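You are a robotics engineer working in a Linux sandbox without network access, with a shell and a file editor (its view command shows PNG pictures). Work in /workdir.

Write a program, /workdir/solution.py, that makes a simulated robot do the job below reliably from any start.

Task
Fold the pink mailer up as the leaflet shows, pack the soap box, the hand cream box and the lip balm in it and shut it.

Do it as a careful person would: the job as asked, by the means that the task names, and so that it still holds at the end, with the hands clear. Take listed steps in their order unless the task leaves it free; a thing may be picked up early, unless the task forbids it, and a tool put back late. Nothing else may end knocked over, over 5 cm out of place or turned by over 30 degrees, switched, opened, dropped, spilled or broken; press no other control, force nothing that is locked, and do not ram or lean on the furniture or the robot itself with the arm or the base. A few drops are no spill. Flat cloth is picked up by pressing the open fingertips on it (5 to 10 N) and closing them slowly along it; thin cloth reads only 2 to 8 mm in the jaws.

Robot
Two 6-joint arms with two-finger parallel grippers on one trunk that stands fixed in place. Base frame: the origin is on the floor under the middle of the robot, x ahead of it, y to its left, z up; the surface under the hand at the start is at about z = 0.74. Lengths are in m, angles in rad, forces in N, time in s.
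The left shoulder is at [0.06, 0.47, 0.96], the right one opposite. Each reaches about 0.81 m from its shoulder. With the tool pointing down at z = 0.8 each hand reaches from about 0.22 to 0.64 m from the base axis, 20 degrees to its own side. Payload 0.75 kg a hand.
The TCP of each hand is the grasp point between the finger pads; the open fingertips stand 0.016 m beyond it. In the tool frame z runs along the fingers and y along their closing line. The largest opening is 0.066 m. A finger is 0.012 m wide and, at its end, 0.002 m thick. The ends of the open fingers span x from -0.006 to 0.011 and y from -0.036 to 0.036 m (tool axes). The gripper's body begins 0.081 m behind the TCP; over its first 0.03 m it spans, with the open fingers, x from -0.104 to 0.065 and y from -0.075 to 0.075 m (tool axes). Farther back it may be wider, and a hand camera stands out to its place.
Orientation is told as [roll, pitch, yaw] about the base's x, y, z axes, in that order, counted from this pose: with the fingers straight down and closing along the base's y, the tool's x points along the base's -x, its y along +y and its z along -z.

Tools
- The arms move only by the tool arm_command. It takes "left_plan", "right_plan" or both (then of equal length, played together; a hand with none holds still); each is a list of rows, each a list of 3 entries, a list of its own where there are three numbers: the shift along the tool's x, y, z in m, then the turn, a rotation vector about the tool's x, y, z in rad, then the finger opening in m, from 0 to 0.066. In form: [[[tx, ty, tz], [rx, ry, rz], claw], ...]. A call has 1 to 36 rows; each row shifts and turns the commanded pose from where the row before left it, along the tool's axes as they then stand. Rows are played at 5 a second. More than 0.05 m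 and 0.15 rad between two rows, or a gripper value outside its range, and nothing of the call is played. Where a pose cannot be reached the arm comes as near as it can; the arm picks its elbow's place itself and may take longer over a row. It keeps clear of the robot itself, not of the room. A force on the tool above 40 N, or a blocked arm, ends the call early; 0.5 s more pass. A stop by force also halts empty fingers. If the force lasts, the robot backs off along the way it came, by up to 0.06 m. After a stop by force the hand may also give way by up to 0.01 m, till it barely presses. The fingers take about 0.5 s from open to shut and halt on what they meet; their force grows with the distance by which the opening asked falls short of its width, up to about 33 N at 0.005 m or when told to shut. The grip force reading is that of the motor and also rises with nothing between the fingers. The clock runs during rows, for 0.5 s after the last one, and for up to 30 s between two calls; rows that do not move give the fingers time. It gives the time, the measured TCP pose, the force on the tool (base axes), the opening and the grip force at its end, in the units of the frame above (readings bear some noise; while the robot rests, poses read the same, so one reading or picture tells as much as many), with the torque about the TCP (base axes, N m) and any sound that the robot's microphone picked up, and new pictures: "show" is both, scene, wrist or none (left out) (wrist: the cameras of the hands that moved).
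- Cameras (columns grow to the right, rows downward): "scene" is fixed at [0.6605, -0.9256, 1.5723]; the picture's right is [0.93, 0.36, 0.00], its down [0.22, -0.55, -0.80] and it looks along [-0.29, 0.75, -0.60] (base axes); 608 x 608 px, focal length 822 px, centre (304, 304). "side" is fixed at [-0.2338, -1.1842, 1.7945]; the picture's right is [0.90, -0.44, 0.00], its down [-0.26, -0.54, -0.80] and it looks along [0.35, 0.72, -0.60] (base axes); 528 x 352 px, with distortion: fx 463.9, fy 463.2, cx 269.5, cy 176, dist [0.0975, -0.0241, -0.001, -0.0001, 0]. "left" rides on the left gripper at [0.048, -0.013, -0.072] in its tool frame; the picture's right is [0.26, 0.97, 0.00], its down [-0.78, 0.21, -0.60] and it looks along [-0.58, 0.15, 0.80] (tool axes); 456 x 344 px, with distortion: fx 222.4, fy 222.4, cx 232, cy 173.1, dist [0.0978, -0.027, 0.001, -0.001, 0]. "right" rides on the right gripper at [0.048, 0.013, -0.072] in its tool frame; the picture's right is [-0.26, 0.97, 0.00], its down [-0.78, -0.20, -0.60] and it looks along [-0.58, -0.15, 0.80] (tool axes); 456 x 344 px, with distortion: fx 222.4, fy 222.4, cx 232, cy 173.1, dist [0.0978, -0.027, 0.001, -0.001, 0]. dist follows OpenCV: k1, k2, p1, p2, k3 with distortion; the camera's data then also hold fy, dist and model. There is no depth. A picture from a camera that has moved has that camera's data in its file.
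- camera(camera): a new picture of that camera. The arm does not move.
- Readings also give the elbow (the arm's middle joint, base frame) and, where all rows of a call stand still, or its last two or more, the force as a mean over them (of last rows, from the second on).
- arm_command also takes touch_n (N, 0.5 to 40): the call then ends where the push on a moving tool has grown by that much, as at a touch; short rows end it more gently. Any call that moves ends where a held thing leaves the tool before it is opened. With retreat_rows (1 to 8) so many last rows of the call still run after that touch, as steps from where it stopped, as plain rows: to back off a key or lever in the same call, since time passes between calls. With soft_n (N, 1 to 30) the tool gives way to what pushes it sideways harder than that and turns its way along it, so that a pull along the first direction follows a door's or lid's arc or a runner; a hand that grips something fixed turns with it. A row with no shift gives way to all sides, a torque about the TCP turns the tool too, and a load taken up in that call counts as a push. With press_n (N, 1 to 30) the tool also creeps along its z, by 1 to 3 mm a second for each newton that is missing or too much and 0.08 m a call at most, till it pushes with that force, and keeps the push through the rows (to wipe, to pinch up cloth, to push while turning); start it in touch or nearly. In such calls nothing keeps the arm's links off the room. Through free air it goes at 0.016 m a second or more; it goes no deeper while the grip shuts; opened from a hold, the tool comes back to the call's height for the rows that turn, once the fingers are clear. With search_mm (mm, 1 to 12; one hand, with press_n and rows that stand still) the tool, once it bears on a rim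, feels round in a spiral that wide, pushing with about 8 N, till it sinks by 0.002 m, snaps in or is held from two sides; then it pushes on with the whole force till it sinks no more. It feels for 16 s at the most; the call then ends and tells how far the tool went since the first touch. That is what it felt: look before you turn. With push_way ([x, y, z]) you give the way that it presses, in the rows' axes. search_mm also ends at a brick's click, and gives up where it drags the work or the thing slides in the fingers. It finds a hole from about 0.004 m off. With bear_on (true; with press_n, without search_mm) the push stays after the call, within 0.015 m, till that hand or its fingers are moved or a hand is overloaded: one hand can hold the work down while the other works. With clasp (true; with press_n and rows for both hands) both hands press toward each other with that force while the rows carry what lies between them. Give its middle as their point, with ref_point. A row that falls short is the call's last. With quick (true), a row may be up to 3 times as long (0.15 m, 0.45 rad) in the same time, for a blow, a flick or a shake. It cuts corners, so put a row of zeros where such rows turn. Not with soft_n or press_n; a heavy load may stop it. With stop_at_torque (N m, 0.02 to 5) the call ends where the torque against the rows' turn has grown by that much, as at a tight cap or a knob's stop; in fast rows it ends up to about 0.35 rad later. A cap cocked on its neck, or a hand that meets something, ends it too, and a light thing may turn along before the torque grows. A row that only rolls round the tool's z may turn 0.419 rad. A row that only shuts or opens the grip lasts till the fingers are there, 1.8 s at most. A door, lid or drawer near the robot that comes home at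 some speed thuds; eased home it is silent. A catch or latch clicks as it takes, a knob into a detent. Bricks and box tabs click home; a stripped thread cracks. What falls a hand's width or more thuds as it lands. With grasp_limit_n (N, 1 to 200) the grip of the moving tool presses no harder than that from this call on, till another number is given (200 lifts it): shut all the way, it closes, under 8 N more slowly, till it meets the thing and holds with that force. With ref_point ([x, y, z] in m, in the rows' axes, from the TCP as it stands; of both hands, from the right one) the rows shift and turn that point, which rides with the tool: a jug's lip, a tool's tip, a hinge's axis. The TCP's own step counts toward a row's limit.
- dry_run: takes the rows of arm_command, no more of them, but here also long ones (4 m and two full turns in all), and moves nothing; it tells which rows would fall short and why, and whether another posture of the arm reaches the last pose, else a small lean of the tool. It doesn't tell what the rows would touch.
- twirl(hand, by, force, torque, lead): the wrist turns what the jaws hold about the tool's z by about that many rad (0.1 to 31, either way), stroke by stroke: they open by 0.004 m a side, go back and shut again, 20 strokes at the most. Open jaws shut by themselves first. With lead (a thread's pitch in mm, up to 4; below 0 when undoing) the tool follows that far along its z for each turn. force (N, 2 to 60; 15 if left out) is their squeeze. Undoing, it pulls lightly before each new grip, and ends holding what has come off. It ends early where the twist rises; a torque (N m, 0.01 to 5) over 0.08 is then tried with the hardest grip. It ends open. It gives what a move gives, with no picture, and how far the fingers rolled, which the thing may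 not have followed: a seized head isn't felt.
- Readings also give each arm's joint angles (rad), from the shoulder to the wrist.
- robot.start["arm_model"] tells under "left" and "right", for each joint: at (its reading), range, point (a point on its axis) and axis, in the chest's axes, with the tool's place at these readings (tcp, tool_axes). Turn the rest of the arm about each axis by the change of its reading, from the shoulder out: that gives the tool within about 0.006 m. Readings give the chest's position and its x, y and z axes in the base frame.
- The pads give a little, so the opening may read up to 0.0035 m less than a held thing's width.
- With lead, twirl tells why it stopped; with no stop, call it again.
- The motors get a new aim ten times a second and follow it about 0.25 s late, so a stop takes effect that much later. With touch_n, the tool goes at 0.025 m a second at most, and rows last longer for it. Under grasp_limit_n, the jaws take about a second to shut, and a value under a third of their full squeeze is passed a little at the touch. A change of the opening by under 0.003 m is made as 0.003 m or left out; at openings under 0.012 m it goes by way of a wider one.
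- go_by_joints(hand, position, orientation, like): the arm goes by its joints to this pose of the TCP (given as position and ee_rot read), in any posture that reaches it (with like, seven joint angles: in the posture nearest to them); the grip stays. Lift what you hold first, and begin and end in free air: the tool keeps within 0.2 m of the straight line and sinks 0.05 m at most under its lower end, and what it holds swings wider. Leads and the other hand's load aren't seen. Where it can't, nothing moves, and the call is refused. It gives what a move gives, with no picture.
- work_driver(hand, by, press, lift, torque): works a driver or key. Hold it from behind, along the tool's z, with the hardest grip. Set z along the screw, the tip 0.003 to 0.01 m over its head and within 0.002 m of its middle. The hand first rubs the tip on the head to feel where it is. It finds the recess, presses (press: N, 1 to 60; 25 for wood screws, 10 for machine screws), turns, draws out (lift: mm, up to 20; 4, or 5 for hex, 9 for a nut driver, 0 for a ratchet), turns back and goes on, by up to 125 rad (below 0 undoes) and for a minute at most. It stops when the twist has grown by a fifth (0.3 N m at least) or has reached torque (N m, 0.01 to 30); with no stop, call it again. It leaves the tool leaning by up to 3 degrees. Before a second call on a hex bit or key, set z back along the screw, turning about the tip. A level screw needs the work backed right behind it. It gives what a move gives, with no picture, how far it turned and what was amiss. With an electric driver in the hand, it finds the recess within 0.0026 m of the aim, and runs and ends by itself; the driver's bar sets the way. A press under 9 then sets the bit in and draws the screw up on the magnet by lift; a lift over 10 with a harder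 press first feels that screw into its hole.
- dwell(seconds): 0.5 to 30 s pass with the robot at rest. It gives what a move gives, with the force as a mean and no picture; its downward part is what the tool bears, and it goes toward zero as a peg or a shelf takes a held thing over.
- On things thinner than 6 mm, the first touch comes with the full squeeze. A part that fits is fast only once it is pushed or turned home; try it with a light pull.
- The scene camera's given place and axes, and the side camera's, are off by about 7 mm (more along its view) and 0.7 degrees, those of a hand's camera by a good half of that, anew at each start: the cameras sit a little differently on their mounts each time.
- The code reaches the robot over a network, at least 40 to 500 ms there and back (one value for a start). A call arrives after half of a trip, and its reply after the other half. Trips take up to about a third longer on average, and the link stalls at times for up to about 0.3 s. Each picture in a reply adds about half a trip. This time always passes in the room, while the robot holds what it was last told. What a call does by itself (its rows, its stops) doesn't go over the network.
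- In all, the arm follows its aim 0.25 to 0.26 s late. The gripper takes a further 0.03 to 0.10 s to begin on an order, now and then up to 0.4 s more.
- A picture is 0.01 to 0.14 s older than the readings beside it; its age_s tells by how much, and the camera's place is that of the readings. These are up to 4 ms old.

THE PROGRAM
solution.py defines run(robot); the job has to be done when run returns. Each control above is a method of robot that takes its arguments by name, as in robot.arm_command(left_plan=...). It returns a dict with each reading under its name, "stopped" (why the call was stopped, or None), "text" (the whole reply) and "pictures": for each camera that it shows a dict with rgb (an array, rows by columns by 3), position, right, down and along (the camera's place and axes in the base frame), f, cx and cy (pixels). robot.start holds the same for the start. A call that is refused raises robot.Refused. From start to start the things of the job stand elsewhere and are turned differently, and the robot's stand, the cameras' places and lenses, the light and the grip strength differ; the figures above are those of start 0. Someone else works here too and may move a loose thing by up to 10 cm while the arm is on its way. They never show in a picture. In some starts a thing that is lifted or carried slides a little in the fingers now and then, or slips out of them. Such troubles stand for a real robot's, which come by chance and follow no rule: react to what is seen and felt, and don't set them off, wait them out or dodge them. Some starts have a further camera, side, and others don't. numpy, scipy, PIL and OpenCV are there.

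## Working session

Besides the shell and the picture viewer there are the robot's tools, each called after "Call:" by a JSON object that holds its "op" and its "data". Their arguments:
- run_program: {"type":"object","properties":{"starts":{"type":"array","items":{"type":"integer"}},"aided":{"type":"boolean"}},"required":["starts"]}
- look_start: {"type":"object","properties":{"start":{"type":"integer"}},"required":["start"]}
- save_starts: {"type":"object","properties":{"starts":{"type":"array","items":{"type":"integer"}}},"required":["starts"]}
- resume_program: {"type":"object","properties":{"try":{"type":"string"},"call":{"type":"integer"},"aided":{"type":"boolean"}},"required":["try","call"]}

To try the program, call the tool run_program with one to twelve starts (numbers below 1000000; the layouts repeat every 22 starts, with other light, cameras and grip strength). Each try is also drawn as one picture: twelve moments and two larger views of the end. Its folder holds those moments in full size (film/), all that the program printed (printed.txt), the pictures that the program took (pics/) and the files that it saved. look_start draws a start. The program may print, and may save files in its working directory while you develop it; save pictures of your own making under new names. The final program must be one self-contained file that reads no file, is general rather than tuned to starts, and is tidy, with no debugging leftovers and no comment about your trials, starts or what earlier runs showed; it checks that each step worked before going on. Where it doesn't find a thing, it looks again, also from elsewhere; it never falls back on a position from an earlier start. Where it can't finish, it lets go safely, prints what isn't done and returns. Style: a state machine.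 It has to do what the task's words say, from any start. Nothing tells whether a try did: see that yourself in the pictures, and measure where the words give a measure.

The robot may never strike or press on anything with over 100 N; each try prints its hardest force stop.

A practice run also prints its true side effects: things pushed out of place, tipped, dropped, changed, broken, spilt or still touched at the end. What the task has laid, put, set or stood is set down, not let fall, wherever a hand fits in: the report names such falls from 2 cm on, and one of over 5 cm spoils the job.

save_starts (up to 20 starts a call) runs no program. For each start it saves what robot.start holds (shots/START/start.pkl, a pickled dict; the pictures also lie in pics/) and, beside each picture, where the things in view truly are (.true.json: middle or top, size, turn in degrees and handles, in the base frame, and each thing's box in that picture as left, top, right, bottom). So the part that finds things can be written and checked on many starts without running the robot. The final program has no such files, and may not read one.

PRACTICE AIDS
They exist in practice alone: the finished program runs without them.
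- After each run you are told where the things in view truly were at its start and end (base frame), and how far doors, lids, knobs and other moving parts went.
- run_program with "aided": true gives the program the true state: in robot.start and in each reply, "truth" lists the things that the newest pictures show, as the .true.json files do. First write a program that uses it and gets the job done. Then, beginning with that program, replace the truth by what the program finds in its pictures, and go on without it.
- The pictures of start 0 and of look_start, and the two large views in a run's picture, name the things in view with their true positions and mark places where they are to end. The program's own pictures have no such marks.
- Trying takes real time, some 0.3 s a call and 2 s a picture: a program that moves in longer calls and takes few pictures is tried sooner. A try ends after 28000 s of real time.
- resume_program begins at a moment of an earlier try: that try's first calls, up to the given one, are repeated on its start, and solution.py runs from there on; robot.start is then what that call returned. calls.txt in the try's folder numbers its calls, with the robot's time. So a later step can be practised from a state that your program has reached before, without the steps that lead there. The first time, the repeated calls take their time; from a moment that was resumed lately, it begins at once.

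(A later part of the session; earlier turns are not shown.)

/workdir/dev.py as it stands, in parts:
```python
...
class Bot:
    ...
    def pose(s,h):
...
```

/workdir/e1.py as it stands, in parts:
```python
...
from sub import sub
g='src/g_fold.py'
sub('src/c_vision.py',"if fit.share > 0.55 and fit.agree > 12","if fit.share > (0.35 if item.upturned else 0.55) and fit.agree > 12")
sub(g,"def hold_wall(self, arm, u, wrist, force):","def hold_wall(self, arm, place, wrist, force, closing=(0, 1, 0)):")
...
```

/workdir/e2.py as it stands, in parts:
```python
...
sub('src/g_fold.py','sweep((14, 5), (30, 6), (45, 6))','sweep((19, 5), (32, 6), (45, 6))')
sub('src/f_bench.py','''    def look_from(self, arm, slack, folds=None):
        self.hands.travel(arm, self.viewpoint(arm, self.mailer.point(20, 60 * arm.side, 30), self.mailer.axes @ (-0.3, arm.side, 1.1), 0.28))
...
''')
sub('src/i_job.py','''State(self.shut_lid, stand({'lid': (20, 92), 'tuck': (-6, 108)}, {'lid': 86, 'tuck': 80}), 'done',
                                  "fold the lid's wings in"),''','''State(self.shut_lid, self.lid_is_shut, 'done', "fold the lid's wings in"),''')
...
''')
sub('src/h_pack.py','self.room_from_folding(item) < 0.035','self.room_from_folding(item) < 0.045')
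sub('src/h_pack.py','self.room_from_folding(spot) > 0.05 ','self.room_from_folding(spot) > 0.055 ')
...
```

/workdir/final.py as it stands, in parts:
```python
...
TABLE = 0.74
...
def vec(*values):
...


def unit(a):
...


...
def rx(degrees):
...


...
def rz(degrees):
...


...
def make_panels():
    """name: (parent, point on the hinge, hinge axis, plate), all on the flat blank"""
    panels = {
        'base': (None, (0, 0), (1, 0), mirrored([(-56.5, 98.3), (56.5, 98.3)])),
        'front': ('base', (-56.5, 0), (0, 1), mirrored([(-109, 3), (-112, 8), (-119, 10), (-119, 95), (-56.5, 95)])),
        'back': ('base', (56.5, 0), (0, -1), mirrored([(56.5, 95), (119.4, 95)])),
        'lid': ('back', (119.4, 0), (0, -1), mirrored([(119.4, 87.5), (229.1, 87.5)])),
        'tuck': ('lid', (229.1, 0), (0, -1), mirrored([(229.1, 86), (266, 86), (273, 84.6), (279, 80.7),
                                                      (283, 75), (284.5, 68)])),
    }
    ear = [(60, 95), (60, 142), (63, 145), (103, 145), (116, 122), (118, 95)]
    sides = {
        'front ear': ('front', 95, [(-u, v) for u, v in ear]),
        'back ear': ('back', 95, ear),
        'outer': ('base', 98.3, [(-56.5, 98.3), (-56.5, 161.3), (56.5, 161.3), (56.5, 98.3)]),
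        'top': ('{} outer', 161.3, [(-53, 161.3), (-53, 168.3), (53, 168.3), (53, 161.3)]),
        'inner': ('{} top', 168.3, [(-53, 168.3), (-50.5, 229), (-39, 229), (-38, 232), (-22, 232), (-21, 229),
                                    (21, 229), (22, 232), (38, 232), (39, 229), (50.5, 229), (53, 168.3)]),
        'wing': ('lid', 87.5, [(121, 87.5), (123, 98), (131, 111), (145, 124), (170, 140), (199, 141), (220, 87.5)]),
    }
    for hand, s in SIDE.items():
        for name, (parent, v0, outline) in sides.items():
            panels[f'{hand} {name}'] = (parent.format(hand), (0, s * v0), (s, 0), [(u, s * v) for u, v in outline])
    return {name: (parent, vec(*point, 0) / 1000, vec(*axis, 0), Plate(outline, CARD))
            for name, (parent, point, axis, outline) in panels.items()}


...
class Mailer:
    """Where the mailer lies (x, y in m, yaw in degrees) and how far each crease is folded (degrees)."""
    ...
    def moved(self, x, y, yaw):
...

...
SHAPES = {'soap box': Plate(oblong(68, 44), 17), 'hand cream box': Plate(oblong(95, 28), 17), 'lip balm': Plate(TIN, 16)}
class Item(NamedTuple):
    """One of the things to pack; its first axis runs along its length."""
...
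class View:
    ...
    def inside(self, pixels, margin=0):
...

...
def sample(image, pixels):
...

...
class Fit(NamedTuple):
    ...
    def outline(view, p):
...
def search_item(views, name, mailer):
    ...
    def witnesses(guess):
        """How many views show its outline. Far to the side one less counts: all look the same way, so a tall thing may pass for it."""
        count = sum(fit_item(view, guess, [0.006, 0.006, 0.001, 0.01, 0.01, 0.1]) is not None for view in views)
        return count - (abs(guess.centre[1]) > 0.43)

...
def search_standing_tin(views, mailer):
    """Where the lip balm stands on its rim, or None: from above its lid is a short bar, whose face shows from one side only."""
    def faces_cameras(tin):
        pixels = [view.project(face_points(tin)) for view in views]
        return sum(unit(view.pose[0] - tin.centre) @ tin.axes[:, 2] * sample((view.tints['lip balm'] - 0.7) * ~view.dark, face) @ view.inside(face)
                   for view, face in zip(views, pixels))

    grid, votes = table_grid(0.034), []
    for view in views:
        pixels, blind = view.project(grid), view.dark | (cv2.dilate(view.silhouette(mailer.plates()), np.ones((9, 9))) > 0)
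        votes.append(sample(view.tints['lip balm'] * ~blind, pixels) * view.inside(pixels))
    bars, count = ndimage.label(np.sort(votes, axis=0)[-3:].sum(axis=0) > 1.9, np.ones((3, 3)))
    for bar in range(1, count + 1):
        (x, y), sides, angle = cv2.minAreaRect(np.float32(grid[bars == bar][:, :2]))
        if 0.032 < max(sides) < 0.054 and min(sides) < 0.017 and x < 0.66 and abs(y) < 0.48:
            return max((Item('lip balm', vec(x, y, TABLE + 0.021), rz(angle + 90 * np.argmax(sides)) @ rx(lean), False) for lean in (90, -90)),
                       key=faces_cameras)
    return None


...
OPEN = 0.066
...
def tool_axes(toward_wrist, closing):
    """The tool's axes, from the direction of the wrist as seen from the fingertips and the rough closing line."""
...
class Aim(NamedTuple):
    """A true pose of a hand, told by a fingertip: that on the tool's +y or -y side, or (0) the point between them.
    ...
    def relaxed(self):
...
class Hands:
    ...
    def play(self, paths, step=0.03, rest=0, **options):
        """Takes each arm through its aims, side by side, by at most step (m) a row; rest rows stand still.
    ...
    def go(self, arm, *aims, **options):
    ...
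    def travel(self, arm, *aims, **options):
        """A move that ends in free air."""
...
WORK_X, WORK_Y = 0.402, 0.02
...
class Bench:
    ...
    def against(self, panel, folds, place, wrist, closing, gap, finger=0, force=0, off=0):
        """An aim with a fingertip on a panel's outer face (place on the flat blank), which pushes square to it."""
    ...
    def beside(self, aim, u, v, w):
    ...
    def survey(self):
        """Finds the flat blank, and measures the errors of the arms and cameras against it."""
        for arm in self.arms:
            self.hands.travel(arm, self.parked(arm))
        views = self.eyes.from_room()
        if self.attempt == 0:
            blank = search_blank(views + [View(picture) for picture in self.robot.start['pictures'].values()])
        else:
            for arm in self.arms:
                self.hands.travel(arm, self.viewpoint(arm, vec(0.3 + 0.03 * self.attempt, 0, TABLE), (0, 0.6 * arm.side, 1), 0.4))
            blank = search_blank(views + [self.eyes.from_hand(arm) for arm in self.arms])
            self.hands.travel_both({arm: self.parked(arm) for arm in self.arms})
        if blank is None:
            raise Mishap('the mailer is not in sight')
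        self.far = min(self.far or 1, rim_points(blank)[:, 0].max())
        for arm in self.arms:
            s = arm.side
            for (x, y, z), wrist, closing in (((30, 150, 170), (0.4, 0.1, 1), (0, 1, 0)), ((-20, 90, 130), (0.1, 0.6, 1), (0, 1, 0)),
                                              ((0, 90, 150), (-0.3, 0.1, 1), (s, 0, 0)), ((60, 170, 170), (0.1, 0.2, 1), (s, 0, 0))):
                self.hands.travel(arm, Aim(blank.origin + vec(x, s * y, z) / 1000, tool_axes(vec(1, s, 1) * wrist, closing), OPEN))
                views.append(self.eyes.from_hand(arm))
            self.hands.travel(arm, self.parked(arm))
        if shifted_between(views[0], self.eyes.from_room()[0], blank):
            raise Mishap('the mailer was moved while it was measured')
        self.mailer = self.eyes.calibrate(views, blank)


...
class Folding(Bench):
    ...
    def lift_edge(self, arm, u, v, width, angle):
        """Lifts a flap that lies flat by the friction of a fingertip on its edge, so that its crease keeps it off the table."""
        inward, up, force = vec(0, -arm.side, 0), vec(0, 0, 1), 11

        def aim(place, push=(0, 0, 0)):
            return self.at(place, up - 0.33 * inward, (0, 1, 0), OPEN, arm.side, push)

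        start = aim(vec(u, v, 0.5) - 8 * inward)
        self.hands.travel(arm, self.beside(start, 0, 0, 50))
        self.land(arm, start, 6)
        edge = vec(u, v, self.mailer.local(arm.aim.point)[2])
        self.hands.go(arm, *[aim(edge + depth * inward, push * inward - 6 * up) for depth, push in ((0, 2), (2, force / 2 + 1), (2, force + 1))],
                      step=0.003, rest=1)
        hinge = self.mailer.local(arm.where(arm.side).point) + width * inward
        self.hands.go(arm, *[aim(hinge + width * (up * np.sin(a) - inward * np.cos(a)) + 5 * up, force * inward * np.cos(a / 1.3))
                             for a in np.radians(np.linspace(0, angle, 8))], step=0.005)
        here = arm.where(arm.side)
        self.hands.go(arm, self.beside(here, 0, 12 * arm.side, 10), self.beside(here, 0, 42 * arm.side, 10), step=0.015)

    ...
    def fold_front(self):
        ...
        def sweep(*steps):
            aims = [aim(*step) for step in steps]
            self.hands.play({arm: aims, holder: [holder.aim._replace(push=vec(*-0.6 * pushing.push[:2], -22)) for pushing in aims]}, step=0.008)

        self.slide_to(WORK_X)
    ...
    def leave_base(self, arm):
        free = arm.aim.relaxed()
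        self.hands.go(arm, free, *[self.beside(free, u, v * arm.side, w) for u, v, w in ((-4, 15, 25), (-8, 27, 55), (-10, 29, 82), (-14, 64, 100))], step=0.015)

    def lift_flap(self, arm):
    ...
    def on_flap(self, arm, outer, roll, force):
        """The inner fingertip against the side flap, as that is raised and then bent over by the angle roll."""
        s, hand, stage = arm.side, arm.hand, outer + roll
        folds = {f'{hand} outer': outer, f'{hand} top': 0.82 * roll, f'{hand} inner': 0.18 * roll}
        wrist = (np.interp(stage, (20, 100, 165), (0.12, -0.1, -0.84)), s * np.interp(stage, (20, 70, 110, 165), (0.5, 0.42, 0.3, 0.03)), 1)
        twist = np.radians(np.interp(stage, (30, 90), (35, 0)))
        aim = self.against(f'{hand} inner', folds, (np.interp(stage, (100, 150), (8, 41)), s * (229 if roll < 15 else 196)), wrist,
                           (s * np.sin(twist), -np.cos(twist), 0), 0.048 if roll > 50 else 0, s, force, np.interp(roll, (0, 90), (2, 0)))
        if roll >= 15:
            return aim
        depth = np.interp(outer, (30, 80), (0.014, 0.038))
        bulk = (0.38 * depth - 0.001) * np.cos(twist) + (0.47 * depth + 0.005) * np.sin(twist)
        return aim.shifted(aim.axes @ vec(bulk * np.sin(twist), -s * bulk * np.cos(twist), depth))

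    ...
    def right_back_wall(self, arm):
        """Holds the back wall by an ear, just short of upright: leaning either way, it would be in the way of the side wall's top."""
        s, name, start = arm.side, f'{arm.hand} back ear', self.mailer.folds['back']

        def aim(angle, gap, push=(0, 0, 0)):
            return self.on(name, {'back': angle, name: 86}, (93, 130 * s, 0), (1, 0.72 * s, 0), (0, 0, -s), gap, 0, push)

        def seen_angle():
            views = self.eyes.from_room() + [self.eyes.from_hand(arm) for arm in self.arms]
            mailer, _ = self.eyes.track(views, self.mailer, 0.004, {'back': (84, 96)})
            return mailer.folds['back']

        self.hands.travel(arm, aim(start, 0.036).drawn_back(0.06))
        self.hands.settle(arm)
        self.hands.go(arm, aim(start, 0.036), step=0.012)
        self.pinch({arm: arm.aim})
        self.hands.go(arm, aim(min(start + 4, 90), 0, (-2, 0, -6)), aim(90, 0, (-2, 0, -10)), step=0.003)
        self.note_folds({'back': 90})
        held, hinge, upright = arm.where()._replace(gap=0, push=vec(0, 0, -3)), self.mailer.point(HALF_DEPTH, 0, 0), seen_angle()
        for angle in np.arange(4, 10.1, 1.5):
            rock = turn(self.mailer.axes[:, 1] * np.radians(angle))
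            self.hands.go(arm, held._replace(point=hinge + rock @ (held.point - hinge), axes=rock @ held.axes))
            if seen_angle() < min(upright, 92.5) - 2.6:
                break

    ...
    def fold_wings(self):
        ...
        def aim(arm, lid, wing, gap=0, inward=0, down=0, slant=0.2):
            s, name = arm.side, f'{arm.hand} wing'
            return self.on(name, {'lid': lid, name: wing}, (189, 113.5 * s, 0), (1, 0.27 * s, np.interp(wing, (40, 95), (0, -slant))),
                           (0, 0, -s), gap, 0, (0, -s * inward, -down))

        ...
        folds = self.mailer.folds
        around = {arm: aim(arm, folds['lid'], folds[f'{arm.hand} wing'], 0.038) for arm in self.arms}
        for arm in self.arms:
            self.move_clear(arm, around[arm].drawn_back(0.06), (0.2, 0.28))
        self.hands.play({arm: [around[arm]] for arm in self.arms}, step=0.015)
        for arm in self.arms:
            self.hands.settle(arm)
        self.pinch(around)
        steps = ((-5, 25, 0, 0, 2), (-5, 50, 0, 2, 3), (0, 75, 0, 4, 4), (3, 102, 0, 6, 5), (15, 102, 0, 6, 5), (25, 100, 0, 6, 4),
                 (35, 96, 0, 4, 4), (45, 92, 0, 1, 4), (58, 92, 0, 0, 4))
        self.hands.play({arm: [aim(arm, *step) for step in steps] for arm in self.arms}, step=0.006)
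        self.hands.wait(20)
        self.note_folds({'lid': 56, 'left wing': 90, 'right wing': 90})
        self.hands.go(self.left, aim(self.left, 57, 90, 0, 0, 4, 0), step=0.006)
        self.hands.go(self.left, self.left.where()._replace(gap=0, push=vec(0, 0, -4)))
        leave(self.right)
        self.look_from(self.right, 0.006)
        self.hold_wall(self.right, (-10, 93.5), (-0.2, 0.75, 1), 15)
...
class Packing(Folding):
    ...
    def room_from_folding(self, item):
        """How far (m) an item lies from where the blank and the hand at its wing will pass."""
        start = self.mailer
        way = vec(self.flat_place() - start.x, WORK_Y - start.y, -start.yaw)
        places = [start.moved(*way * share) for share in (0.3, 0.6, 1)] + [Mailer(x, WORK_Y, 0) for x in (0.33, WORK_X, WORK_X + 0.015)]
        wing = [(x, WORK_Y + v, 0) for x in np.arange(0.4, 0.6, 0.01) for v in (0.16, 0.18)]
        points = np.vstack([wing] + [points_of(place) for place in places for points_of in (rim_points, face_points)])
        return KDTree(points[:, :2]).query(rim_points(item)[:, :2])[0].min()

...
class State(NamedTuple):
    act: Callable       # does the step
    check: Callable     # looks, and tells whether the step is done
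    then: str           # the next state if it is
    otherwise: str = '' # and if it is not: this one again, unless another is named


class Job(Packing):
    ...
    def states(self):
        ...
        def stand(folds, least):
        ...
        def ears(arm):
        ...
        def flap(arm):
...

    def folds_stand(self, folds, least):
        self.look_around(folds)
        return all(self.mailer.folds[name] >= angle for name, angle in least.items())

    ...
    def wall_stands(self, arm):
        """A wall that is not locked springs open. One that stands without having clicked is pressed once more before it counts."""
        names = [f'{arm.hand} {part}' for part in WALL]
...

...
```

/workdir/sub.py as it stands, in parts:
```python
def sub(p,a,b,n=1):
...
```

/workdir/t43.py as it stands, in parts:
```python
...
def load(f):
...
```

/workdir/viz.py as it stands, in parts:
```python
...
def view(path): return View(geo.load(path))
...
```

```bash
cd /workdir; cat > /tmp/e.py <<'E'
from sub import sub
V,B,G,H,J='src/c_vision.py','src/f_bench.py','src/g_fold.py','src/h_pack.py','src/i_job.py'
sub(V,'''            return max((Item('lip balm', vec(x, y, TABLE + 0.021), rz(angle + 90 * np.argmax(sides)) @ rx(lean), False) for lean in (90, -90)),
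                       key=faces_cameras)
''','''            centre, along = vec(x, y, TABLE + 0.021), rz(angle + 90 * np.argmax(sides))
            return max((Item('lip balm', centre, along @ rx(lean), False) for lean in (90, -90)), key=faces_cameras)
''')
sub(V,'''        return sum(unit(view.pose[0] - tin.centre) @ tin.axes[:, 2] * sample((view.tints['lip balm'] - 0.7) * ~view.dark, face) @ view.inside(face)
''','''        return sum(unit(view.pose[0] - tin.centre) @ tin.axes[:, 2]
                   * sample((view.tints['lip balm'] - 0.7) * ~view.dark, face) @ view.inside(face)
''')
sub(V,'''"""How many views show its outline. Far to the side one less counts: all look the same way, so a tall thing may pass for it."""''',
'''"""How many views show its outline; one less far to the side, where a tall thing seen aslant may pass for it."""''')
sub(B,'''            for (x, y, z), wrist, closing in (((30, 150, 170), (0.4, 0.1, 1), (0, 1, 0)), ((-20, 90, 130), (0.1, 0.6, 1), (0, 1, 0)),
                                              ((0, 90, 150), (-0.3, 0.1, 1), (s, 0, 0)), ((60, 170, 170), (0.1, 0.2, 1), (s, 0, 0))):
                self.hands.travel(arm, Aim(blank.origin + vec(x, s * y, z) / 1000, tool_axes(vec(1, s, 1) * wrist, closing), OPEN))
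''','''            poses = (((30, 150, 170), (0.4, 0.1, 1), (0, 1, 0)), ((-20, 90, 130), (0.1, 0.6, 1), (0, 1, 0)),
                     ((0, 90, 150), (-0.3, 0.1, 1), (s, 0, 0)), ((60, 170, 170), (0.1, 0.2, 1), (s, 0, 0)))
            for (x, y, z), wrist, closing in poses:
                axes = tool_axes(vec(1, s, 1) * wrist, closing)
                self.hands.travel(arm, Aim(blank.origin + vec(x, s * y, z) / 1000, axes, OPEN))
''')
sub(G,'''        steps = ((-5, 25, 0, 0, 2), (-5, 50, 0, 2, 3), (0, 75, 0, 4, 4), (3, 102, 0, 6, 5), (15, 102, 0, 6, 5), (25, 100, 0, 6, 4),
                 (35, 96, 0, 4, 4),''','''        steps = ((-5, 25, 0, 0, 2), (-5, 50, 0, 2, 3), (0, 75, 0, 4, 4), (3, 102, 0, 6, 5), (15, 102, 0, 6, 5),
                 (25, 100, 0, 6, 4), (35, 96, 0, 4, 4),''')
sub(G,'''(189, 113.5 * s, 0), (1, 0.27 * s, np.interp(wing, (40, 95), (0, -slant))),
                           (0, 0, -s), gap, 0, (0, -s * inward, -down))''','''(189, 113.5 * s, 0), wrist, (0, 0, -s), gap, 0, push)''')
sub(G,'''            s, name = arm.side, f'{arm.hand} wing'
''','''            s, name = arm.side, f'{arm.hand} wing'
            wrist, push = (1, 0.27 * s, np.interp(wing, (40, 95), (0, -slant))), (0, -s * inward, -down)
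''')
sub(G,'''"""Holds the back wall by an ear, just short of upright: leaning either way, it would be in the way of the side wall's top."""''',
'''"""Holds the back wall by an ear, just short of upright: leaning either way, it would block the side wall's top."""''')
sub(G,'''        aim = self.against(f'{hand} inner', folds, (np.interp(stage, (100, 150), (8, 41)), s * (229 if roll < 15 else 196)), wrist,
                           (s * np.sin(twist), -np.cos(twist), 0), 0.048 if roll > 50 else 0, s, force, np.interp(roll, (0, 90), (2, 0)))
''','''        place = np.interp(stage, (100, 150), (8, 41)), s * (229 if roll < 15 else 196)
        aim = self.against(f'{hand} inner', folds, place, wrist, (s * np.sin(twist), -np.cos(twist), 0),
                           0.048 if roll > 50 else 0, s, force, np.interp(roll, (0, 90), (2, 0)))
''')
sub(G,'''        self.hands.go(arm, *[aim(edge + depth * inward, push * inward - 6 * up) for depth, push in ((0, 2), (2, force / 2 + 1), (2, force + 1))],
                      step=0.003, rest=1)
''','''        steps = (0, 2), (2, force / 2 + 1), (2, force + 1)
        self.hands.go(arm, *[aim(edge + depth * inward, push * inward - 6 * up) for depth, push in steps], step=0.003, rest=1)
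''')
sub(G,'''            self.hands.play({arm: aims, holder: [holder.aim._replace(push=vec(*-0.6 * pushing.push[:2], -22)) for pushing in aims]}, step=0.008)
''','''            holds = [holder.aim._replace(push=vec(*-0.6 * pushing.push[:2], -22)) for pushing in aims]
            self.hands.play({arm: aims, holder: holds}, step=0.008)
''')
sub(G,'''        free = arm.aim.relaxed()
        self.hands.go(arm, free, *[self.beside(free, u, v * arm.side, w) for u, v, w in ((-4, 15, 25), (-8, 27, 55), (-10, 29, 82), (-14, 64, 100))], step=0.015)
''','''        free, way_out = arm.aim.relaxed(), ((-4, 15, 25), (-8, 27, 55), (-10, 29, 82), (-14, 64, 100))
        self.hands.go(arm, free, *[self.beside(free, u, v * arm.side, w) for u, v, w in way_out], step=0.015)
''')
sub(H,'''        places = [start.moved(*way * share) for share in (0.3, 0.6, 1)] + [Mailer(x, WORK_Y, 0) for x in (0.33, WORK_X, WORK_X + 0.015)]
''','''        places = [start.moved(*way * share) for share in (0.3, 0.6, 1)]
        places += [Mailer(x, WORK_Y, 0) for x in (0.33, WORK_X, WORK_X + 0.015)]
''')
sub(J,'''"""A wall that is not locked springs open. One that stands without having clicked is pressed once more before it counts."""''',
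'''"""A wall that is not locked springs open. One that stands without a click is pressed once more before it counts."""''')
s=open(J).read()
a=s.index('        return {\n'); b=s.index('    def folds_stand')
s=s[:a]+'''        def packing(name, then):
            return State(partial(self.pack, name), partial(self.is_packed, name), then)

        def locking(arm, then):
            return State(partial(self.fold_wall, arm), partial(self.wall_stands, arm), then)

        wing_lifted = stand({'left wing': (0, 50)}, {'left wing': 12})
        back_raised = stand({'back': (0, 70), 'lid': (-10, 10), 'left wing': (0, 40)}, {'back': 30})
        back_folded = stand({'back': (20, 92)} | lid, {'back': 64})
        front_folded = stand({'front': (0, 96), 'back': (62, 90), 'left front ear': (-25, 5), 'right front ear': (-25, 5)} | lid,
                             {'front': 72})
        return {
            'find the mailer': State(self.survey, lambda: self.mailer is not None, 'find the things to pack'),
            'find the things to pack': State(self.scan, lambda: len(self.items) == len(SHAPES), 'make room'),
            'make room': State(self.make_room, self.room_made, 'lay the blank straight', 'find the things to pack'),
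            'lay the blank straight': State(self.lay_straight, lambda: abs(self.mailer.yaw) < 6, "lift the lid's wing"),
            "lift the lid's wing": State(self.lift_wing_if_flat, wing_lifted, 'raise the back wall'),
            'raise the back wall': State(self.raise_back, back_raised, 'fold the back wall', "lift the lid's wing"),
            'fold the back wall': State(self.fold_back, back_folded, 'fold the front wall'),
            'fold the front wall': State(self.fold_front, front_folded, 'fold the left ears'),
            'fold the left ears': State(partial(self.fold_ears, left), ears(left), 'fold the right ears'),
            'fold the right ears': State(partial(self.fold_ears, right), ears(right), 'lift the right side'),
            'lift the right side': State(partial(self.lift_flap, right), flap(right), 'lift the left side'),
            'lift the left side': State(partial(self.lift_flap, left), flap(left), 'lock the left wall'),
            'lock the left wall': locking(left, 'lock the right wall'),
            'lock the right wall': locking(right, 'press the walls home'),
            'press the walls home': State(self.seat_walls, partial(self.wall_stands, right), 'pack the soap box',
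                                          'lock the right wall'),
            'pack the soap box': packing('soap box', 'pack the hand cream box'),
            'pack the hand cream box': packing('hand cream box', 'pack the lip balm'),
            'pack the lip balm': packing('lip balm', "fold the lid's wings in"),
            "fold the lid's wings in": State(self.fold_wings_if_out, self.wings_are_in, 'shut the lid'),
            'shut the lid': State(self.shut_lid, self.lid_is_shut, 'done', "fold the lid's wings in"),
        }

'''+s[b:]
open(J,'w').write(s)
sub(J,'''    act: Callable       # does the step
    check: Callable     # looks, and tells whether the step is done
    then: str           # the next state if it is
    otherwise: str = '' # and if it is not: this one again, unless another is named''','''    act: Callable           # does the step
    check: Callable         # looks, and tells whether the step is done
    then: str               # the next state if it is
    otherwise: str = ''     # and if it is not: this one again, unless another is named''')
E
PYTHONPATH=. python /tmp/e.py; python wrap.py go; python build.py; python lint.py; grep -n "^\s*#\|  # " final.py | cut -c1-150 | awk -F'#' '{print $2}' | tr '\n' '|' | sed 's/-----*//g'; grep -n "view.name\|\.name, view" final.py | head; tail -5 final.py
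```

```text
undefined {'trouble'}
2050 lines; >130: 0 max 130
  shapes| Mailer frame: origin on the table under the middle of the base, u toward the| lid, v to the left, w up. Outlines and places in this frame are in mm.| the lip balm's tin, after a fall: only its bare bottom shows|  pictures| points of the silhouette that lie on an edge| their share of those in sight|  the arms| Boxes in the tool's frame (mm): rail, camera, bracket and wrist; then a finger's sections (x range, thickness, z range).| the arm that holds an item|  looking|  moves that all steps share| how far ahead the blank reached: the leaflet's stand may begin just beyond| how often the present step has been tried before|  folding| the arms on whose side the tabs have clicked home| The back wall has no edge to take it by: it is worked through the lid's left wing.|  packing| Where each item comes down in the box and where it is slid to (u, v); the cream pushes the soap aside to make room.| the arm that last went for an item| in the hand's shadow an item may look as dark as a finger| a fingertip drags on the table|  the job, as a state machine| does the step| looks, and tells whether the step is done| the next state if it is| and if it is not: this one again, unless another is named|891:            views[-1].name, views[-1].arm, views[-1].pose = name, None, pose or views[-1].given
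898:        view.name, view.arm, view.joints, view.gap = arm.hand, arm, arm.joints, arm.gap
954:        self.room.update({view.name: carried(pose, x) for view, pose, _ in measured if not view.arm})
974:            sigmas += list(PLAY) if view.arm else [0.001] * 6 if self.room[view.name] else [0.008] * 6
            print('Not done:', ', '.join(list(states)[list(states).index(self.state):]))


def run(robot):
    Job(robot).run()
```

```bash
cd /workdir; cp final.py solution.py; cp -r src src_099; python - <<'E'
import pickle,glob,importlib
import solution, final_098
class R:
    start=pickle.load(open(sorted(glob.glob('shots/*/start.pkl'))[0],'rb')); Refused=RuntimeError
def show(f):
    if hasattr(f,'func'): return (f.func.__name__,[getattr(a,'hand',a) for a in f.args])
    return f.__name__
a,b=([(k,show(s.act),show(s.check),s.then,s.otherwise) for k,s in m.Job(R).states().items()] for m in (solution,final_098))
print(a==b,len(a))
E
```

```text
True 20
```

Call:
{"op": "run_program", "data": {"starts": [311,312,313,314,315,316,317,318,319,320,321]}}

```text
start 311: the program ran to its end; ended at 1526 s after 848 calls; force stops 0; side effects: none; picture: runs/099_start311/film.png
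truly, at the start (base frame, m): pink mailer middle [0.351, -0.08, 0.741], turned -59.0 degrees; soap box middle [0.307, -0.333, 0.748], turned 51.0 degrees; pink mailer inside top [0.354, -0.078, 0.743], turned -59.0 degrees; hand cream box middle [0.65, -0.157, 0.748], turned 40.0 degrees; lip balm middle [0.495, 0.374, 0.748], turned 134.0 degrees; pink mailer left back ear middle [0.364, 0.067, 0.741], turned to 0.0 degrees (shut 90.0, open 0.0); pink mailer left outer wall middle [0.284, 0.031, 0.741], turned to -0.0 degrees (shut 90.0, open 0.0); pink mailer left wall top middle [0.266, 0.061, 0.741], turned to 0.0 degrees (shut 90.0, open 0.0); pink mailer left inner wall middle [0.249, 0.091, 0.741], turned to 0.0 degrees (shut 90.0, open 0.0); pink mailer left lid wing middle [0.444, 0.104, 0.741], turned to 0.0 degrees (shut 90.0, open 0.0); pink mailer back wall middle [0.427, -0.035, 0.741], turned to -0.0 degrees (shut 90.0, open 0.0); pink mailer left front ear middle [0.215, -0.022, 0.741], turned to -0.0 degrees (shut 90.0, open 0.0); pink mailer lid middle [0.501, 0.009, 0.741], turned to -0.0 degrees (shut 90.0, open 0.0); pink mailer front wall middle [0.276, -0.125, 0.741], turned to 0.0 degrees (shut 90.0, open 0.0); pink mailer right front ear middle [0.338, -0.228, 0.741], turned to -0.0 degrees (shut 90.0, open 0.0); pink mailer right outer wall middle [0.418, -0.192, 0.741], turned to -0.0 degrees (shut 90.0, open 0.0)
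truly, at the end (base frame, m): caddy handle middle [0.375, -0.405, 0.812], turned 180.0 degrees; pink mailer left wall top middle [0.408, 0.113, 0.805], turned to 88.1 degrees (shut 90.0, open 0.0); pink mailer left outer wall middle [0.408, 0.116, 0.773], turned to 89.6 degrees (shut 90.0, open 0.0); purple cap middle [0.345, -0.485, 0.754], turned 180.0 degrees; pink mailer right wall top middle [0.403, -0.078, 0.804], turned to 94.3 degrees (shut 90.0, open 0.0); orange bottle middle [0.455, -0.465, 0.782], turned -90.0 degrees; pink mailer left inner wall middle [0.408, 0.109, 0.774], turned to 91.2 degrees (shut 90.0, open 0.0); pink mailer right outer wall middle [0.403, -0.081, 0.773], turned to 89.6 degrees (shut 90.0, open 0.0); pink mailer right lid wing middle [0.404, -0.07, 0.779], turned to 88.0 degrees (shut 90.0, open 0.0); pink mailer right inner wall middle [0.403, -0.074, 0.773], turned to 86.0 degrees (shut 90.0, open 0.0); green cap middle [0.345, -0.555, 0.754], turned 180.0 degrees; purple bottle middle [0.455, -0.54, 0.782], turned -90.0 degrees; pink mailer lid middle [0.406, 0.017, 0.802], turned to 91.5 degrees (shut 90.0, open 0.0); pink mailer front wall middle [0.348, 0.019, 0.773], turned to 89.4 degrees (shut 90.0, open 0.0); pink mailer back wall middle [0.461, 0.016, 0.773], turned to 90.9 degrees (shut 90.0, open 0.0); orange cap middle [0.345, -0.625, 0.754], turned 180.0 degrees
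truly, parts that move: pink mailer left back ear turns from 90 (shut) to 0 (open) degrees: 0 at the start, -11.4 to 139.5 on the way, 89.5 at the end; pink mailer left outer wall turns from 90 (shut) to 0 (open) degrees: -0 at the start, -1.5 to 90.4 on the way, 89.6 at the end; pink mailer left wall top turns from 90 (shut) to 0 (open) degrees: 0 at the start, -0.2 to 91.2 on the way, 88.1 at the end; pink mailer left inner wall turns from 90 (shut) to 0 (open) degrees: 0 at the start, 0 to 108.8 on the way, 91.2 at the end; pink mailer left lid wing turns from 90 (shut) to 0 (open) degrees: 0 at the start, -1.2 to 89.4 on the way, 89 at the end; pink mailer back wall turns from 90 (shut) to 0 (open) degrees: -0 at the start, -0 to 120.3 on the way, 90.9 at the end; pink mailer left front ear turns from 90 (shut) to 0 (open) degrees: -0 at the start, -24.6 to 148.4 on the way, 89.5 at the end; pink mailer lid turns from 90 (shut) to 0 (open) degrees: -0 at the start, -26.8 to 91.5 on the way, 91.5 at the end
pack the lip balm: the lip balm is not where it was
pack the lip balm: the lip balm is not in sight

start 312: the program ran to its end; ended at 1472 s after 727 calls; force stops 0; side effects: none; picture: runs/099_start312/film.png
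truly, at the start (base frame, m): pink mailer middle [0.327, 0.015, 0.741], turned -116.0 degrees; soap box middle [0.546, -0.252, 0.748], turned -73.0 degrees; pink mailer inside top [0.33, 0.013, 0.743], turned -116.0 degrees; hand cream box middle [0.352, -0.261, 0.748], turned 92.0 degrees; lip balm middle [0.573, 0.244, 0.748], turned -38.0 degrees; pink mailer right back ear middle [0.352, -0.131, 0.741], turned to 0.0 degrees (shut 90.0, open 0.0); caddy handle middle [0.375, -0.405, 0.812], turned 180.0 degrees; pink mailer right lid wing middle [0.436, -0.161, 0.741], turned to 0.0 degrees (shut 90.0, open 0.0); pink mailer right wall top middle [0.255, -0.134, 0.741], turned to 0.0 degrees (shut 90.0, open 0.0); pink mailer right inner wall middle [0.24, -0.165, 0.741], turned to 0.0 degrees (shut 90.0, open 0.0); pink mailer right outer wall middle [0.27, -0.102, 0.741], turned to -0.0 degrees (shut 90.0, open 0.0); pink mailer back wall middle [0.406, -0.024, 0.741], turned to -0.0 degrees (shut 90.0, open 0.0); pink mailer lid middle [0.484, -0.062, 0.741], turned to -0.0 degrees (shut 90.0, open 0.0); pink mailer front wall middle [0.248, 0.053, 0.741], turned to 0.0 degrees (shut 90.0, open 0.0); pink mailer left front ear middle [0.301, 0.16, 0.741], turned to -0.0 degrees (shut 90.0, open 0.0); pink mailer tuck flap middle [0.558, -0.098, 0.741], turned to -0.0 degrees (shut 90.0, open 0.0)
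truly, at the end (base frame, m): caddy handle middle [0.375, -0.405, 0.812], turned 180.0 degrees; pink mailer left wall top middle [0.407, 0.119, 0.805], turned to 89.9 degrees (shut 90.0, open 0.0); pink mailer left outer wall middle [0.407, 0.122, 0.773], turned to 89.6 degrees (shut 90.0, open 0.0); purple cap middle [0.345, -0.485, 0.754], turned 180.0 degrees; pink mailer left lid wing middle [0.408, 0.111, 0.779], turned to 89.0 degrees (shut 90.0, open 0.0); pink mailer left inner wall middle [0.407, 0.115, 0.774], turned to 89.4 degrees (shut 90.0, open 0.0); orange bottle middle [0.455, -0.465, 0.782], turned -90.0 degrees; pink mailer right wall top middle [0.405, -0.071, 0.804], turned to 94.9 degrees (shut 90.0, open 0.0); pink mailer right outer wall middle [0.405, -0.075, 0.773], turned to 89.6 degrees (shut 90.0, open 0.0); pink mailer right lid wing middle [0.406, -0.064, 0.779], turned to 88.2 degrees (shut 90.0, open 0.0); pink mailer right inner wall middle [0.405, -0.068, 0.773], turned to 85.2 degrees (shut 90.0, open 0.0); green cap middle [0.345, -0.555, 0.754], turned 180.0 degrees; pink mailer lid middle [0.407, 0.024, 0.802], turned to 91.3 degrees (shut 90.0, open 0.0); purple bottle middle [0.455, -0.54, 0.782], turned -90.0 degrees; pink mailer front wall middle [0.349, 0.024, 0.773], turned to 89.2 degrees (shut 90.0, open 0.0); pink mailer back wall middle [0.462, 0.023, 0.773], turned to 91.1 degrees (shut 90.0, open 0.0)
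truly, parts that move: pink mailer right back ear turns from 90 (shut) to 0 (open) degrees: 0 at the start, -1.1 to 130.7 on the way, 89.5 at the end; pink mailer right lid wing turns from 90 (shut) to 0 (open) degrees: 0 at the start, 0 to 89.8 on the way, 88.2 at the end; pink mailer right wall top turns from 90 (shut) to 0 (open) degrees: 0 at the start, 0 to 95.1 on the way, 94.9 at the end; pink mailer right inner wall turns from 90 (shut) to 0 (open) degrees: 0 at the start, -0.1 to 107.4 on the way, 85.2 at the end; pink mailer right outer wall turns from 90 (shut) to 0 (open) degrees: -0 at the start, -0 to 90.4 on the way, 89.6 at the end; pink mailer back wall turns from 90 (shut) to 0 (open) degrees: -0 at the start, -0 to 121.9 on the way, 91.1 at the end; pink mailer lid turns from 90 (shut) to 0 (open) degrees: -0 at the start, -29.1 to 91.3 on the way, 91.3 at the end; pink mailer front wall turns from 90 (shut) to 0 (open) degrees: 0 at the start, 0 to 146.1 on the way, 89.2 at the end

start 313: the program ran to its end; ended at 1383 s after 698 calls; force stops 0; side effects: none; picture: runs/099_start313/film.png
truly, at the start (base frame, m): pink mailer middle [0.299, -0.036, 0.741], turned -77.0 degrees; soap box middle [0.362, -0.335, 0.748], turned 6.0 degrees; pink mailer inside top [0.303, -0.035, 0.743], turned -77.0 degrees; hand cream box middle [0.602, -0.33, 0.748], turned 137.0 degrees; lip balm middle [0.325, 0.42, 0.748], turned -86.0 degrees; pink mailer left back ear middle [0.355, 0.101, 0.741], turned to 0.0 degrees (shut 90.0, open 0.0); pink mailer back wall middle [0.384, -0.016, 0.741], turned to -0.0 degrees (shut 90.0, open 0.0); pink mailer left outer wall middle [0.269, 0.091, 0.741], turned to -0.0 degrees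 (shut 90.0, open 0.0); pink mailer left lid wing middle [0.443, 0.112, 0.741], turned to 0.0 degrees (shut 90.0, open 0.0); pink mailer left wall top middle [0.261, 0.124, 0.741], turned to 0.0 degrees (shut 90.0, open 0.0); pink mailer lid middle [0.468, 0.004, 0.741], turned to -0.0 degrees (shut 90.0, open 0.0); pink mailer left inner wall middle [0.253, 0.158, 0.741], turned to 0.0 degrees (shut 90.0, open 0.0); pink mailer left front ear middle [0.187, 0.061, 0.741], turned to -0.0 degrees (shut 90.0, open 0.0); pink mailer right inner wall middle [0.345, -0.23, 0.741], turned to 0.0 degrees (shut 90.0, open 0.0); caddy handle middle [0.325, -0.455, 0.812], turned -180.0 degrees; pink mailer right wall top middle [0.337, -0.196, 0.741], turned to 0.0 degrees (shut 90.0, open 0.0)
truly, at the end (base frame, m): caddy handle middle [0.325, -0.455, 0.812], turned -180.0 degrees; pink mailer left wall top middle [0.418, 0.099, 0.804], turned to 93.1 degrees (shut 90.0, open 0.0); pink mailer right wall top middle [0.403, -0.09, 0.804], turned to 94.7 degrees (shut 90.0, open 0.0); pink mailer left outer wall middle [0.418, 0.103, 0.773], turned to 89.6 degrees (shut 90.0, open 0.0); pink mailer right outer wall middle [0.403, -0.094, 0.773], turned to 89.6 degrees (shut 90.0, open 0.0); orange bottle middle [0.405, -0.515, 0.782], turned -90.0 degrees; pink mailer left lid wing middle [0.418, 0.092, 0.779], turned to 89.0 degrees (shut 90.0, open 0.0); pink mailer left inner wall middle [0.417, 0.096, 0.773], turned to 86.3 degrees (shut 90.0, open 0.0); pink mailer right lid wing middle [0.405, -0.083, 0.779], turned to 88.0 degrees (shut 90.0, open 0.0); pink mailer right inner wall middle [0.403, -0.087, 0.773], turned to 85.7 degrees (shut 90.0, open 0.0); purple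 cap middle [0.295, -0.535, 0.754], turned -180.0 degrees; pink mailer lid middle [0.411, 0.004, 0.802], turned to 91.5 degrees (shut 90.0, open 0.0); purple bottle middle [0.405, -0.59, 0.782], turned -90.0 degrees; pink mailer front wall middle [0.354, 0.009, 0.773], turned to 89.4 degrees (shut 90.0, open 0.0); pink mailer tuck flap middle [0.357, 0.009, 0.772], turned to 88.1 degrees (shut 90.0, open 0.0); green cap middle [0.295, -0.605, 0.754], turned -180.0 degrees
truly, parts that move: pink mailer left back ear turns from 90 (shut) to 0 (open) degrees: 0 at the start, -8.3 to 132.3 on the way, 89.5 at the end; pink mailer back wall turns from 90 (shut) to 0 (open) degrees: -0 at the start, -0 to 122.9 on the way, 90.9 at the end; pink mailer left outer wall turns from 90 (shut) to 0 (open) degrees: -0 at the start, -2.7 to 90.4 on the way, 89.6 at the end; pink mailer left lid wing turns from 90 (shut) to 0 (open) degrees: 0 at the start, -0.3 to 90.6 on the way, 89 at the end; pink mailer left wall top turns from 90 (shut) to 0 (open) degrees: 0 at the start, 0 to 99.2 on the way, 93.1 at the end; pink mailer lid turns from 90 (shut) to 0 (open) degrees: -0 at the start, -28.1 to 91.5 on the way, 91.5 at the end; pink mailer left inner wall turns from 90 (shut) to 0 (open) degrees: 0 at the start, 0 to 108.6 on the way, 86.3 at the end; pink mailer left front ear turns from 90 (shut) to 0 (open) degrees: -0 at the start, -27.8 to 148.8 on the way, 89.5 at the end

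start 314: the program ran to its end; ended at 1536 s after 751 calls; force stops 0; side effects: none; picture: runs/099_start314/film.png
truly, at the start (base frame, m): pink mailer middle [0.313, -0.018, 0.741], turned -63.0 degrees; soap box middle [0.573, -0.217, 0.748], turned 169.0 degrees; pink mailer inside top [0.317, -0.016, 0.743], turned -63.0 degrees; hand cream box middle [0.445, -0.362, 0.748], turned 71.0 degrees; lip balm middle [0.419, 0.311, 0.748], turned 117.0 degrees; caddy handle middle [0.375, -0.405, 0.812], turned 180.0 degrees; pink mailer left outer wall middle [0.254, 0.098, 0.741], turned to -0.0 degrees (shut 90.0, open 0.0); pink mailer left back ear middle [0.336, 0.128, 0.741], turned to 0.0 degrees (shut 90.0, open 0.0); pink mailer left wall top middle [0.239, 0.129, 0.741], turned to 0.0 degrees (shut 90.0, open 0.0); pink mailer right inner wall middle [0.403, -0.195, 0.741], turned to 0.0 degrees (shut 90.0, open 0.0); pink mailer right wall top middle [0.388, -0.165, 0.741], turned to 0.0 degrees (shut 90.0, open 0.0); pink mailer right front ear middle [0.29, -0.164, 0.741], turned to -0.0 degrees (shut 90.0, open 0.0); pink mailer left front ear middle [0.182, 0.05, 0.741], turned to -0.0 degrees (shut 90.0, open 0.0); pink mailer left inner wall middle [0.223, 0.16, 0.741], turned to 0.0 degrees (shut 90.0, open 0.0); pink mailer back wall middle [0.392, 0.022, 0.741], turned to -0.0 degrees (shut 90.0, open 0.0); pink mailer right outer wall middle [0.372, -0.134, 0.741], turned to -0.0 degrees (shut 90.0, open 0.0)
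truly, at the end (base frame, m): caddy handle middle [0.375, -0.405, 0.812], turned 180.0 degrees; pink mailer left wall top middle [0.41, 0.107, 0.804], turned to 93.5 degrees (shut 90.0, open 0.0); purple cap middle [0.345, -0.485, 0.754], turned 180.0 degrees; pink mailer left outer wall middle [0.41, 0.11, 0.773], turned to 89.6 degrees (shut 90.0, open 0.0); pink mailer right wall top middle [0.406, -0.084, 0.804], turned to 94.8 degrees (shut 90.0, open 0.0); orange bottle middle [0.455, -0.465, 0.782], turned -90.0 degrees; pink mailer left lid wing middle [0.411, 0.099, 0.779], turned to 89.0 degrees (shut 90.0, open 0.0); pink mailer right outer wall middle [0.406, -0.087, 0.773], turned to 89.6 degrees (shut 90.0, open 0.0); pink mailer right lid wing middle [0.407, -0.076, 0.779], turned to 88.0 degrees (shut 90.0, open 0.0); pink mailer right inner wall middle [0.406, -0.08, 0.773], turned to 85.5 degrees (shut 90.0, open 0.0); green cap middle [0.345, -0.555, 0.754], turned 180.0 degrees; purple bottle middle [0.455, -0.54, 0.782], turned -90.0 degrees; pink mailer lid middle [0.408, 0.012, 0.802], turned to 91.3 degrees (shut 90.0, open 0.0); pink mailer front wall middle [0.351, 0.013, 0.773], turned to 89.3 degrees (shut 90.0, open 0.0); pink mailer tuck flap middle [0.354, 0.013, 0.772], turned to 88.2 degrees (shut 90.0, open 0.0); pink mailer back wall middle [0.464, 0.01, 0.773], turned to 91.1 degrees (shut 90.0, open 0.0)
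truly, parts that move: pink mailer left outer wall turns from 90 (shut) to 0 (open) degrees: -0 at the start, -4.5 to 90.4 on the way, 89.6 at the end; pink mailer left back ear turns from 90 (shut) to 0 (open) degrees: 0 at the start, -9.4 to 136.7 on the way, 89.5 at the end; pink mailer left wall top turns from 90 (shut) to 0 (open) degrees: 0 at the start, 0 to 95.6 on the way, 93.5 at the end; pink mailer right inner wall turns from 90 (shut) to 0 (open) degrees: 0 at the start, -0.1 to 107.1 on the way, 85.5 at the end; pink mailer right wall top turns from 90 (shut) to 0 (open) degrees: 0 at the start, 0 to 95 on the way, 94.8 at the end; pink mailer right front ear turns from 90 (shut) to 0 (open) degrees: -0 at the start, -20.4 to 141.9 on the way, 89.5 at the end; pink mailer left front ear turns from 90 (shut) to 0 (open) degrees: -0 at the start, -20.4 to 148.2 on the way, 89.5 at the end; pink mailer left inner wall turns from 90 (shut) to 0 (open) degrees: 0 at the start, 0 to 107 on the way, 85.9 at the end
pack the lip balm: the fingers missed the lip balm

start 315: the program ran to its end; ended at 1486 s after 769 calls; force stops 0; side effects: none; picture: runs/099_start315/film.png
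truly, at the start (base frame, m): pink mailer middle [0.304, 0.03, 0.741], turned -102.0 degrees; soap box middle [0.313, -0.315, 0.748], turned 43.0 degrees; pink mailer inside top [0.308, 0.029, 0.743], turned -102.0 degrees; hand cream box middle [0.394, -0.226, 0.748], turned 86.0 degrees; lip balm middle [0.484, 0.231, 0.748], turned -93.0 degrees; pink mailer right back ear middle [0.363, -0.106, 0.741], turned to 0.0 degrees (shut 90.0, open 0.0); pink mailer right lid wing middle [0.451, -0.116, 0.741], turned to 0.0 degrees (shut 90.0, open 0.0); pink mailer right inner wall middle [0.261, -0.165, 0.741], turned to 0.0 degrees (shut 90.0, open 0.0); pink mailer right wall top middle [0.269, -0.131, 0.741], turned to 0.0 degrees (shut 90.0, open 0.0); caddy handle middle [0.375, -0.405, 0.812], turned 180.0 degrees; pink mailer right outer wall middle [0.276, -0.097, 0.741], turned to -0.0 degrees (shut 90.0, open 0.0); pink mailer left outer wall middle [0.332, 0.157, 0.741], turned to -0.0 degrees (shut 90.0, open 0.0); pink mailer back wall middle [0.391, 0.011, 0.741], turned to -0.0 degrees (shut 90.0, open 0.0); pink mailer left wall top middle [0.34, 0.191, 0.741], turned to 0.0 degrees (shut 90.0, open 0.0); pink mailer lid middle [0.475, -0.008, 0.741], turned to -0.0 degrees (shut 90.0, open 0.0); pink mailer right front ear middle [0.194, -0.069, 0.741], turned to -0.0 degrees (shut 90.0, open 0.0)
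truly, at the end (base frame, m): caddy handle middle [0.375, -0.405, 0.812], turned 180.0 degrees; pink mailer left wall top middle [0.418, 0.112, 0.805], turned to 89.0 degrees (shut 90.0, open 0.0); purple cap middle [0.345, -0.485, 0.754], turned 180.0 degrees; pink mailer left outer wall middle [0.418, 0.115, 0.773], turned to 89.6 degrees (shut 90.0, open 0.0); orange bottle middle [0.455, -0.465, 0.782], turned -90.0 degrees; pink mailer right wall top middle [0.409, -0.079, 0.804], turned to 94.8 degrees (shut 90.0, open 0.0); pink mailer left lid wing middle [0.419, 0.104, 0.779], turned to 89.0 degrees (shut 90.0, open 0.0); pink mailer left inner wall middle [0.418, 0.108, 0.774], turned to 90.4 degrees (shut 90.0, open 0.0); pink mailer right outer wall middle [0.409, -0.082, 0.773], turned to 89.6 degrees (shut 90.0, open 0.0); pink mailer right lid wing middle [0.41, -0.071, 0.779], turned to 88.2 degrees (shut 90.0, open 0.0); pink mailer right inner wall middle [0.409, -0.075, 0.773], turned to 85.2 degrees (shut 90.0, open 0.0); green cap middle [0.345, -0.555, 0.754], turned 180.0 degrees; purple bottle middle [0.455, -0.54, 0.782], turned -90.0 degrees; pink mailer lid middle [0.414, 0.016, 0.802], turned to 91.4 degrees (shut 90.0, open 0.0); pink mailer front wall middle [0.357, 0.019, 0.773], turned to 89.2 degrees (shut 90.0, open 0.0); pink mailer back wall middle [0.469, 0.014, 0.773], turned to 91.0 degrees (shut 90.0, open 0.0)
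truly, parts that move: pink mailer right back ear turns from 90 (shut) to 0 (open) degrees: 0 at the start, -1.1 to 136.5 on the way, 89.5 at the end; pink mailer right lid wing turns from 90 (shut) to 0 (open) degrees: 0 at the start, 0 to 91.4 on the way, 88.2 at the end; pink mailer right inner wall turns from 90 (shut) to 0 (open) degrees: 0 at the start, -0.1 to 110 on the way, 85.2 at the end; pink mailer right wall top turns from 90 (shut) to 0 (open) degrees: 0 at the start, 0 to 99.3 on the way, 94.8 at the end; pink mailer right outer wall turns from 90 (shut) to 0 (open) degrees: -0 at the start, -0 to 90.4 on the way, 89.6 at the end; pink mailer left outer wall turns from 90 (shut) to 0 (open) degrees: -0 at the start, -4.2 to 90.4 on the way, 89.6 at the end; pink mailer back wall turns from 90 (shut) to 0 (open) degrees: -0 at the start, -0 to 116.4 on the way, 91 at the end; pink mailer left wall top turns from 90 (shut) to 0 (open) degrees: 0 at the start, 0 to 98.3 on the way, 89 at the end
pack the hand cream box: the fingers missed the hand cream box

start 316: the program ran to its end; ended at 1355 s after 744 calls; force stops 0; side effects: none; picture: runs/099_start316/film.png
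truly, at the start (base frame, m): pink mailer middle [0.278, -0.046, 0.741], turned -74.0 degrees; soap box middle [0.308, -0.387, 0.748], turned -10.0 degrees; pink mailer inside top [0.281, -0.045, 0.743], turned -74.0 degrees; hand cream box middle [0.403, -0.319, 0.748], turned -75.0 degrees; lip balm middle [0.344, 0.384, 0.748], turned 117.0 degrees; caddy handle middle [0.325, -0.455, 0.812], turned 180.0 degrees; pink mailer left outer wall middle [0.243, 0.079, 0.741], turned to -0.0 degrees (shut 90.0, open 0.0); pink mailer left back ear middle [0.329, 0.093, 0.741], turned to 0.0 degrees (shut 90.0, open 0.0); pink mailer left wall top middle [0.234, 0.113, 0.741], turned to 0.0 degrees (shut 90.0, open 0.0); orange bottle middle [0.405, -0.515, 0.782], turned -90.0 degrees; pink mailer left inner wall middle [0.224, 0.146, 0.741], turned to 0.0 degrees (shut 90.0, open 0.0); pink mailer back wall middle [0.363, -0.022, 0.741], turned to -0.0 degrees (shut 90.0, open 0.0); pink mailer left front ear middle [0.162, 0.047, 0.741], turned to -0.0 degrees (shut 90.0, open 0.0); pink mailer left lid wing middle [0.417, 0.107, 0.741], turned to 0.0 degrees (shut 90.0, open 0.0); pink mailer front wall middle [0.193, -0.069, 0.741], turned to 0.0 degrees (shut 90.0, open 0.0); purple bottle middle [0.405, -0.59, 0.782], turned -90.0 degrees
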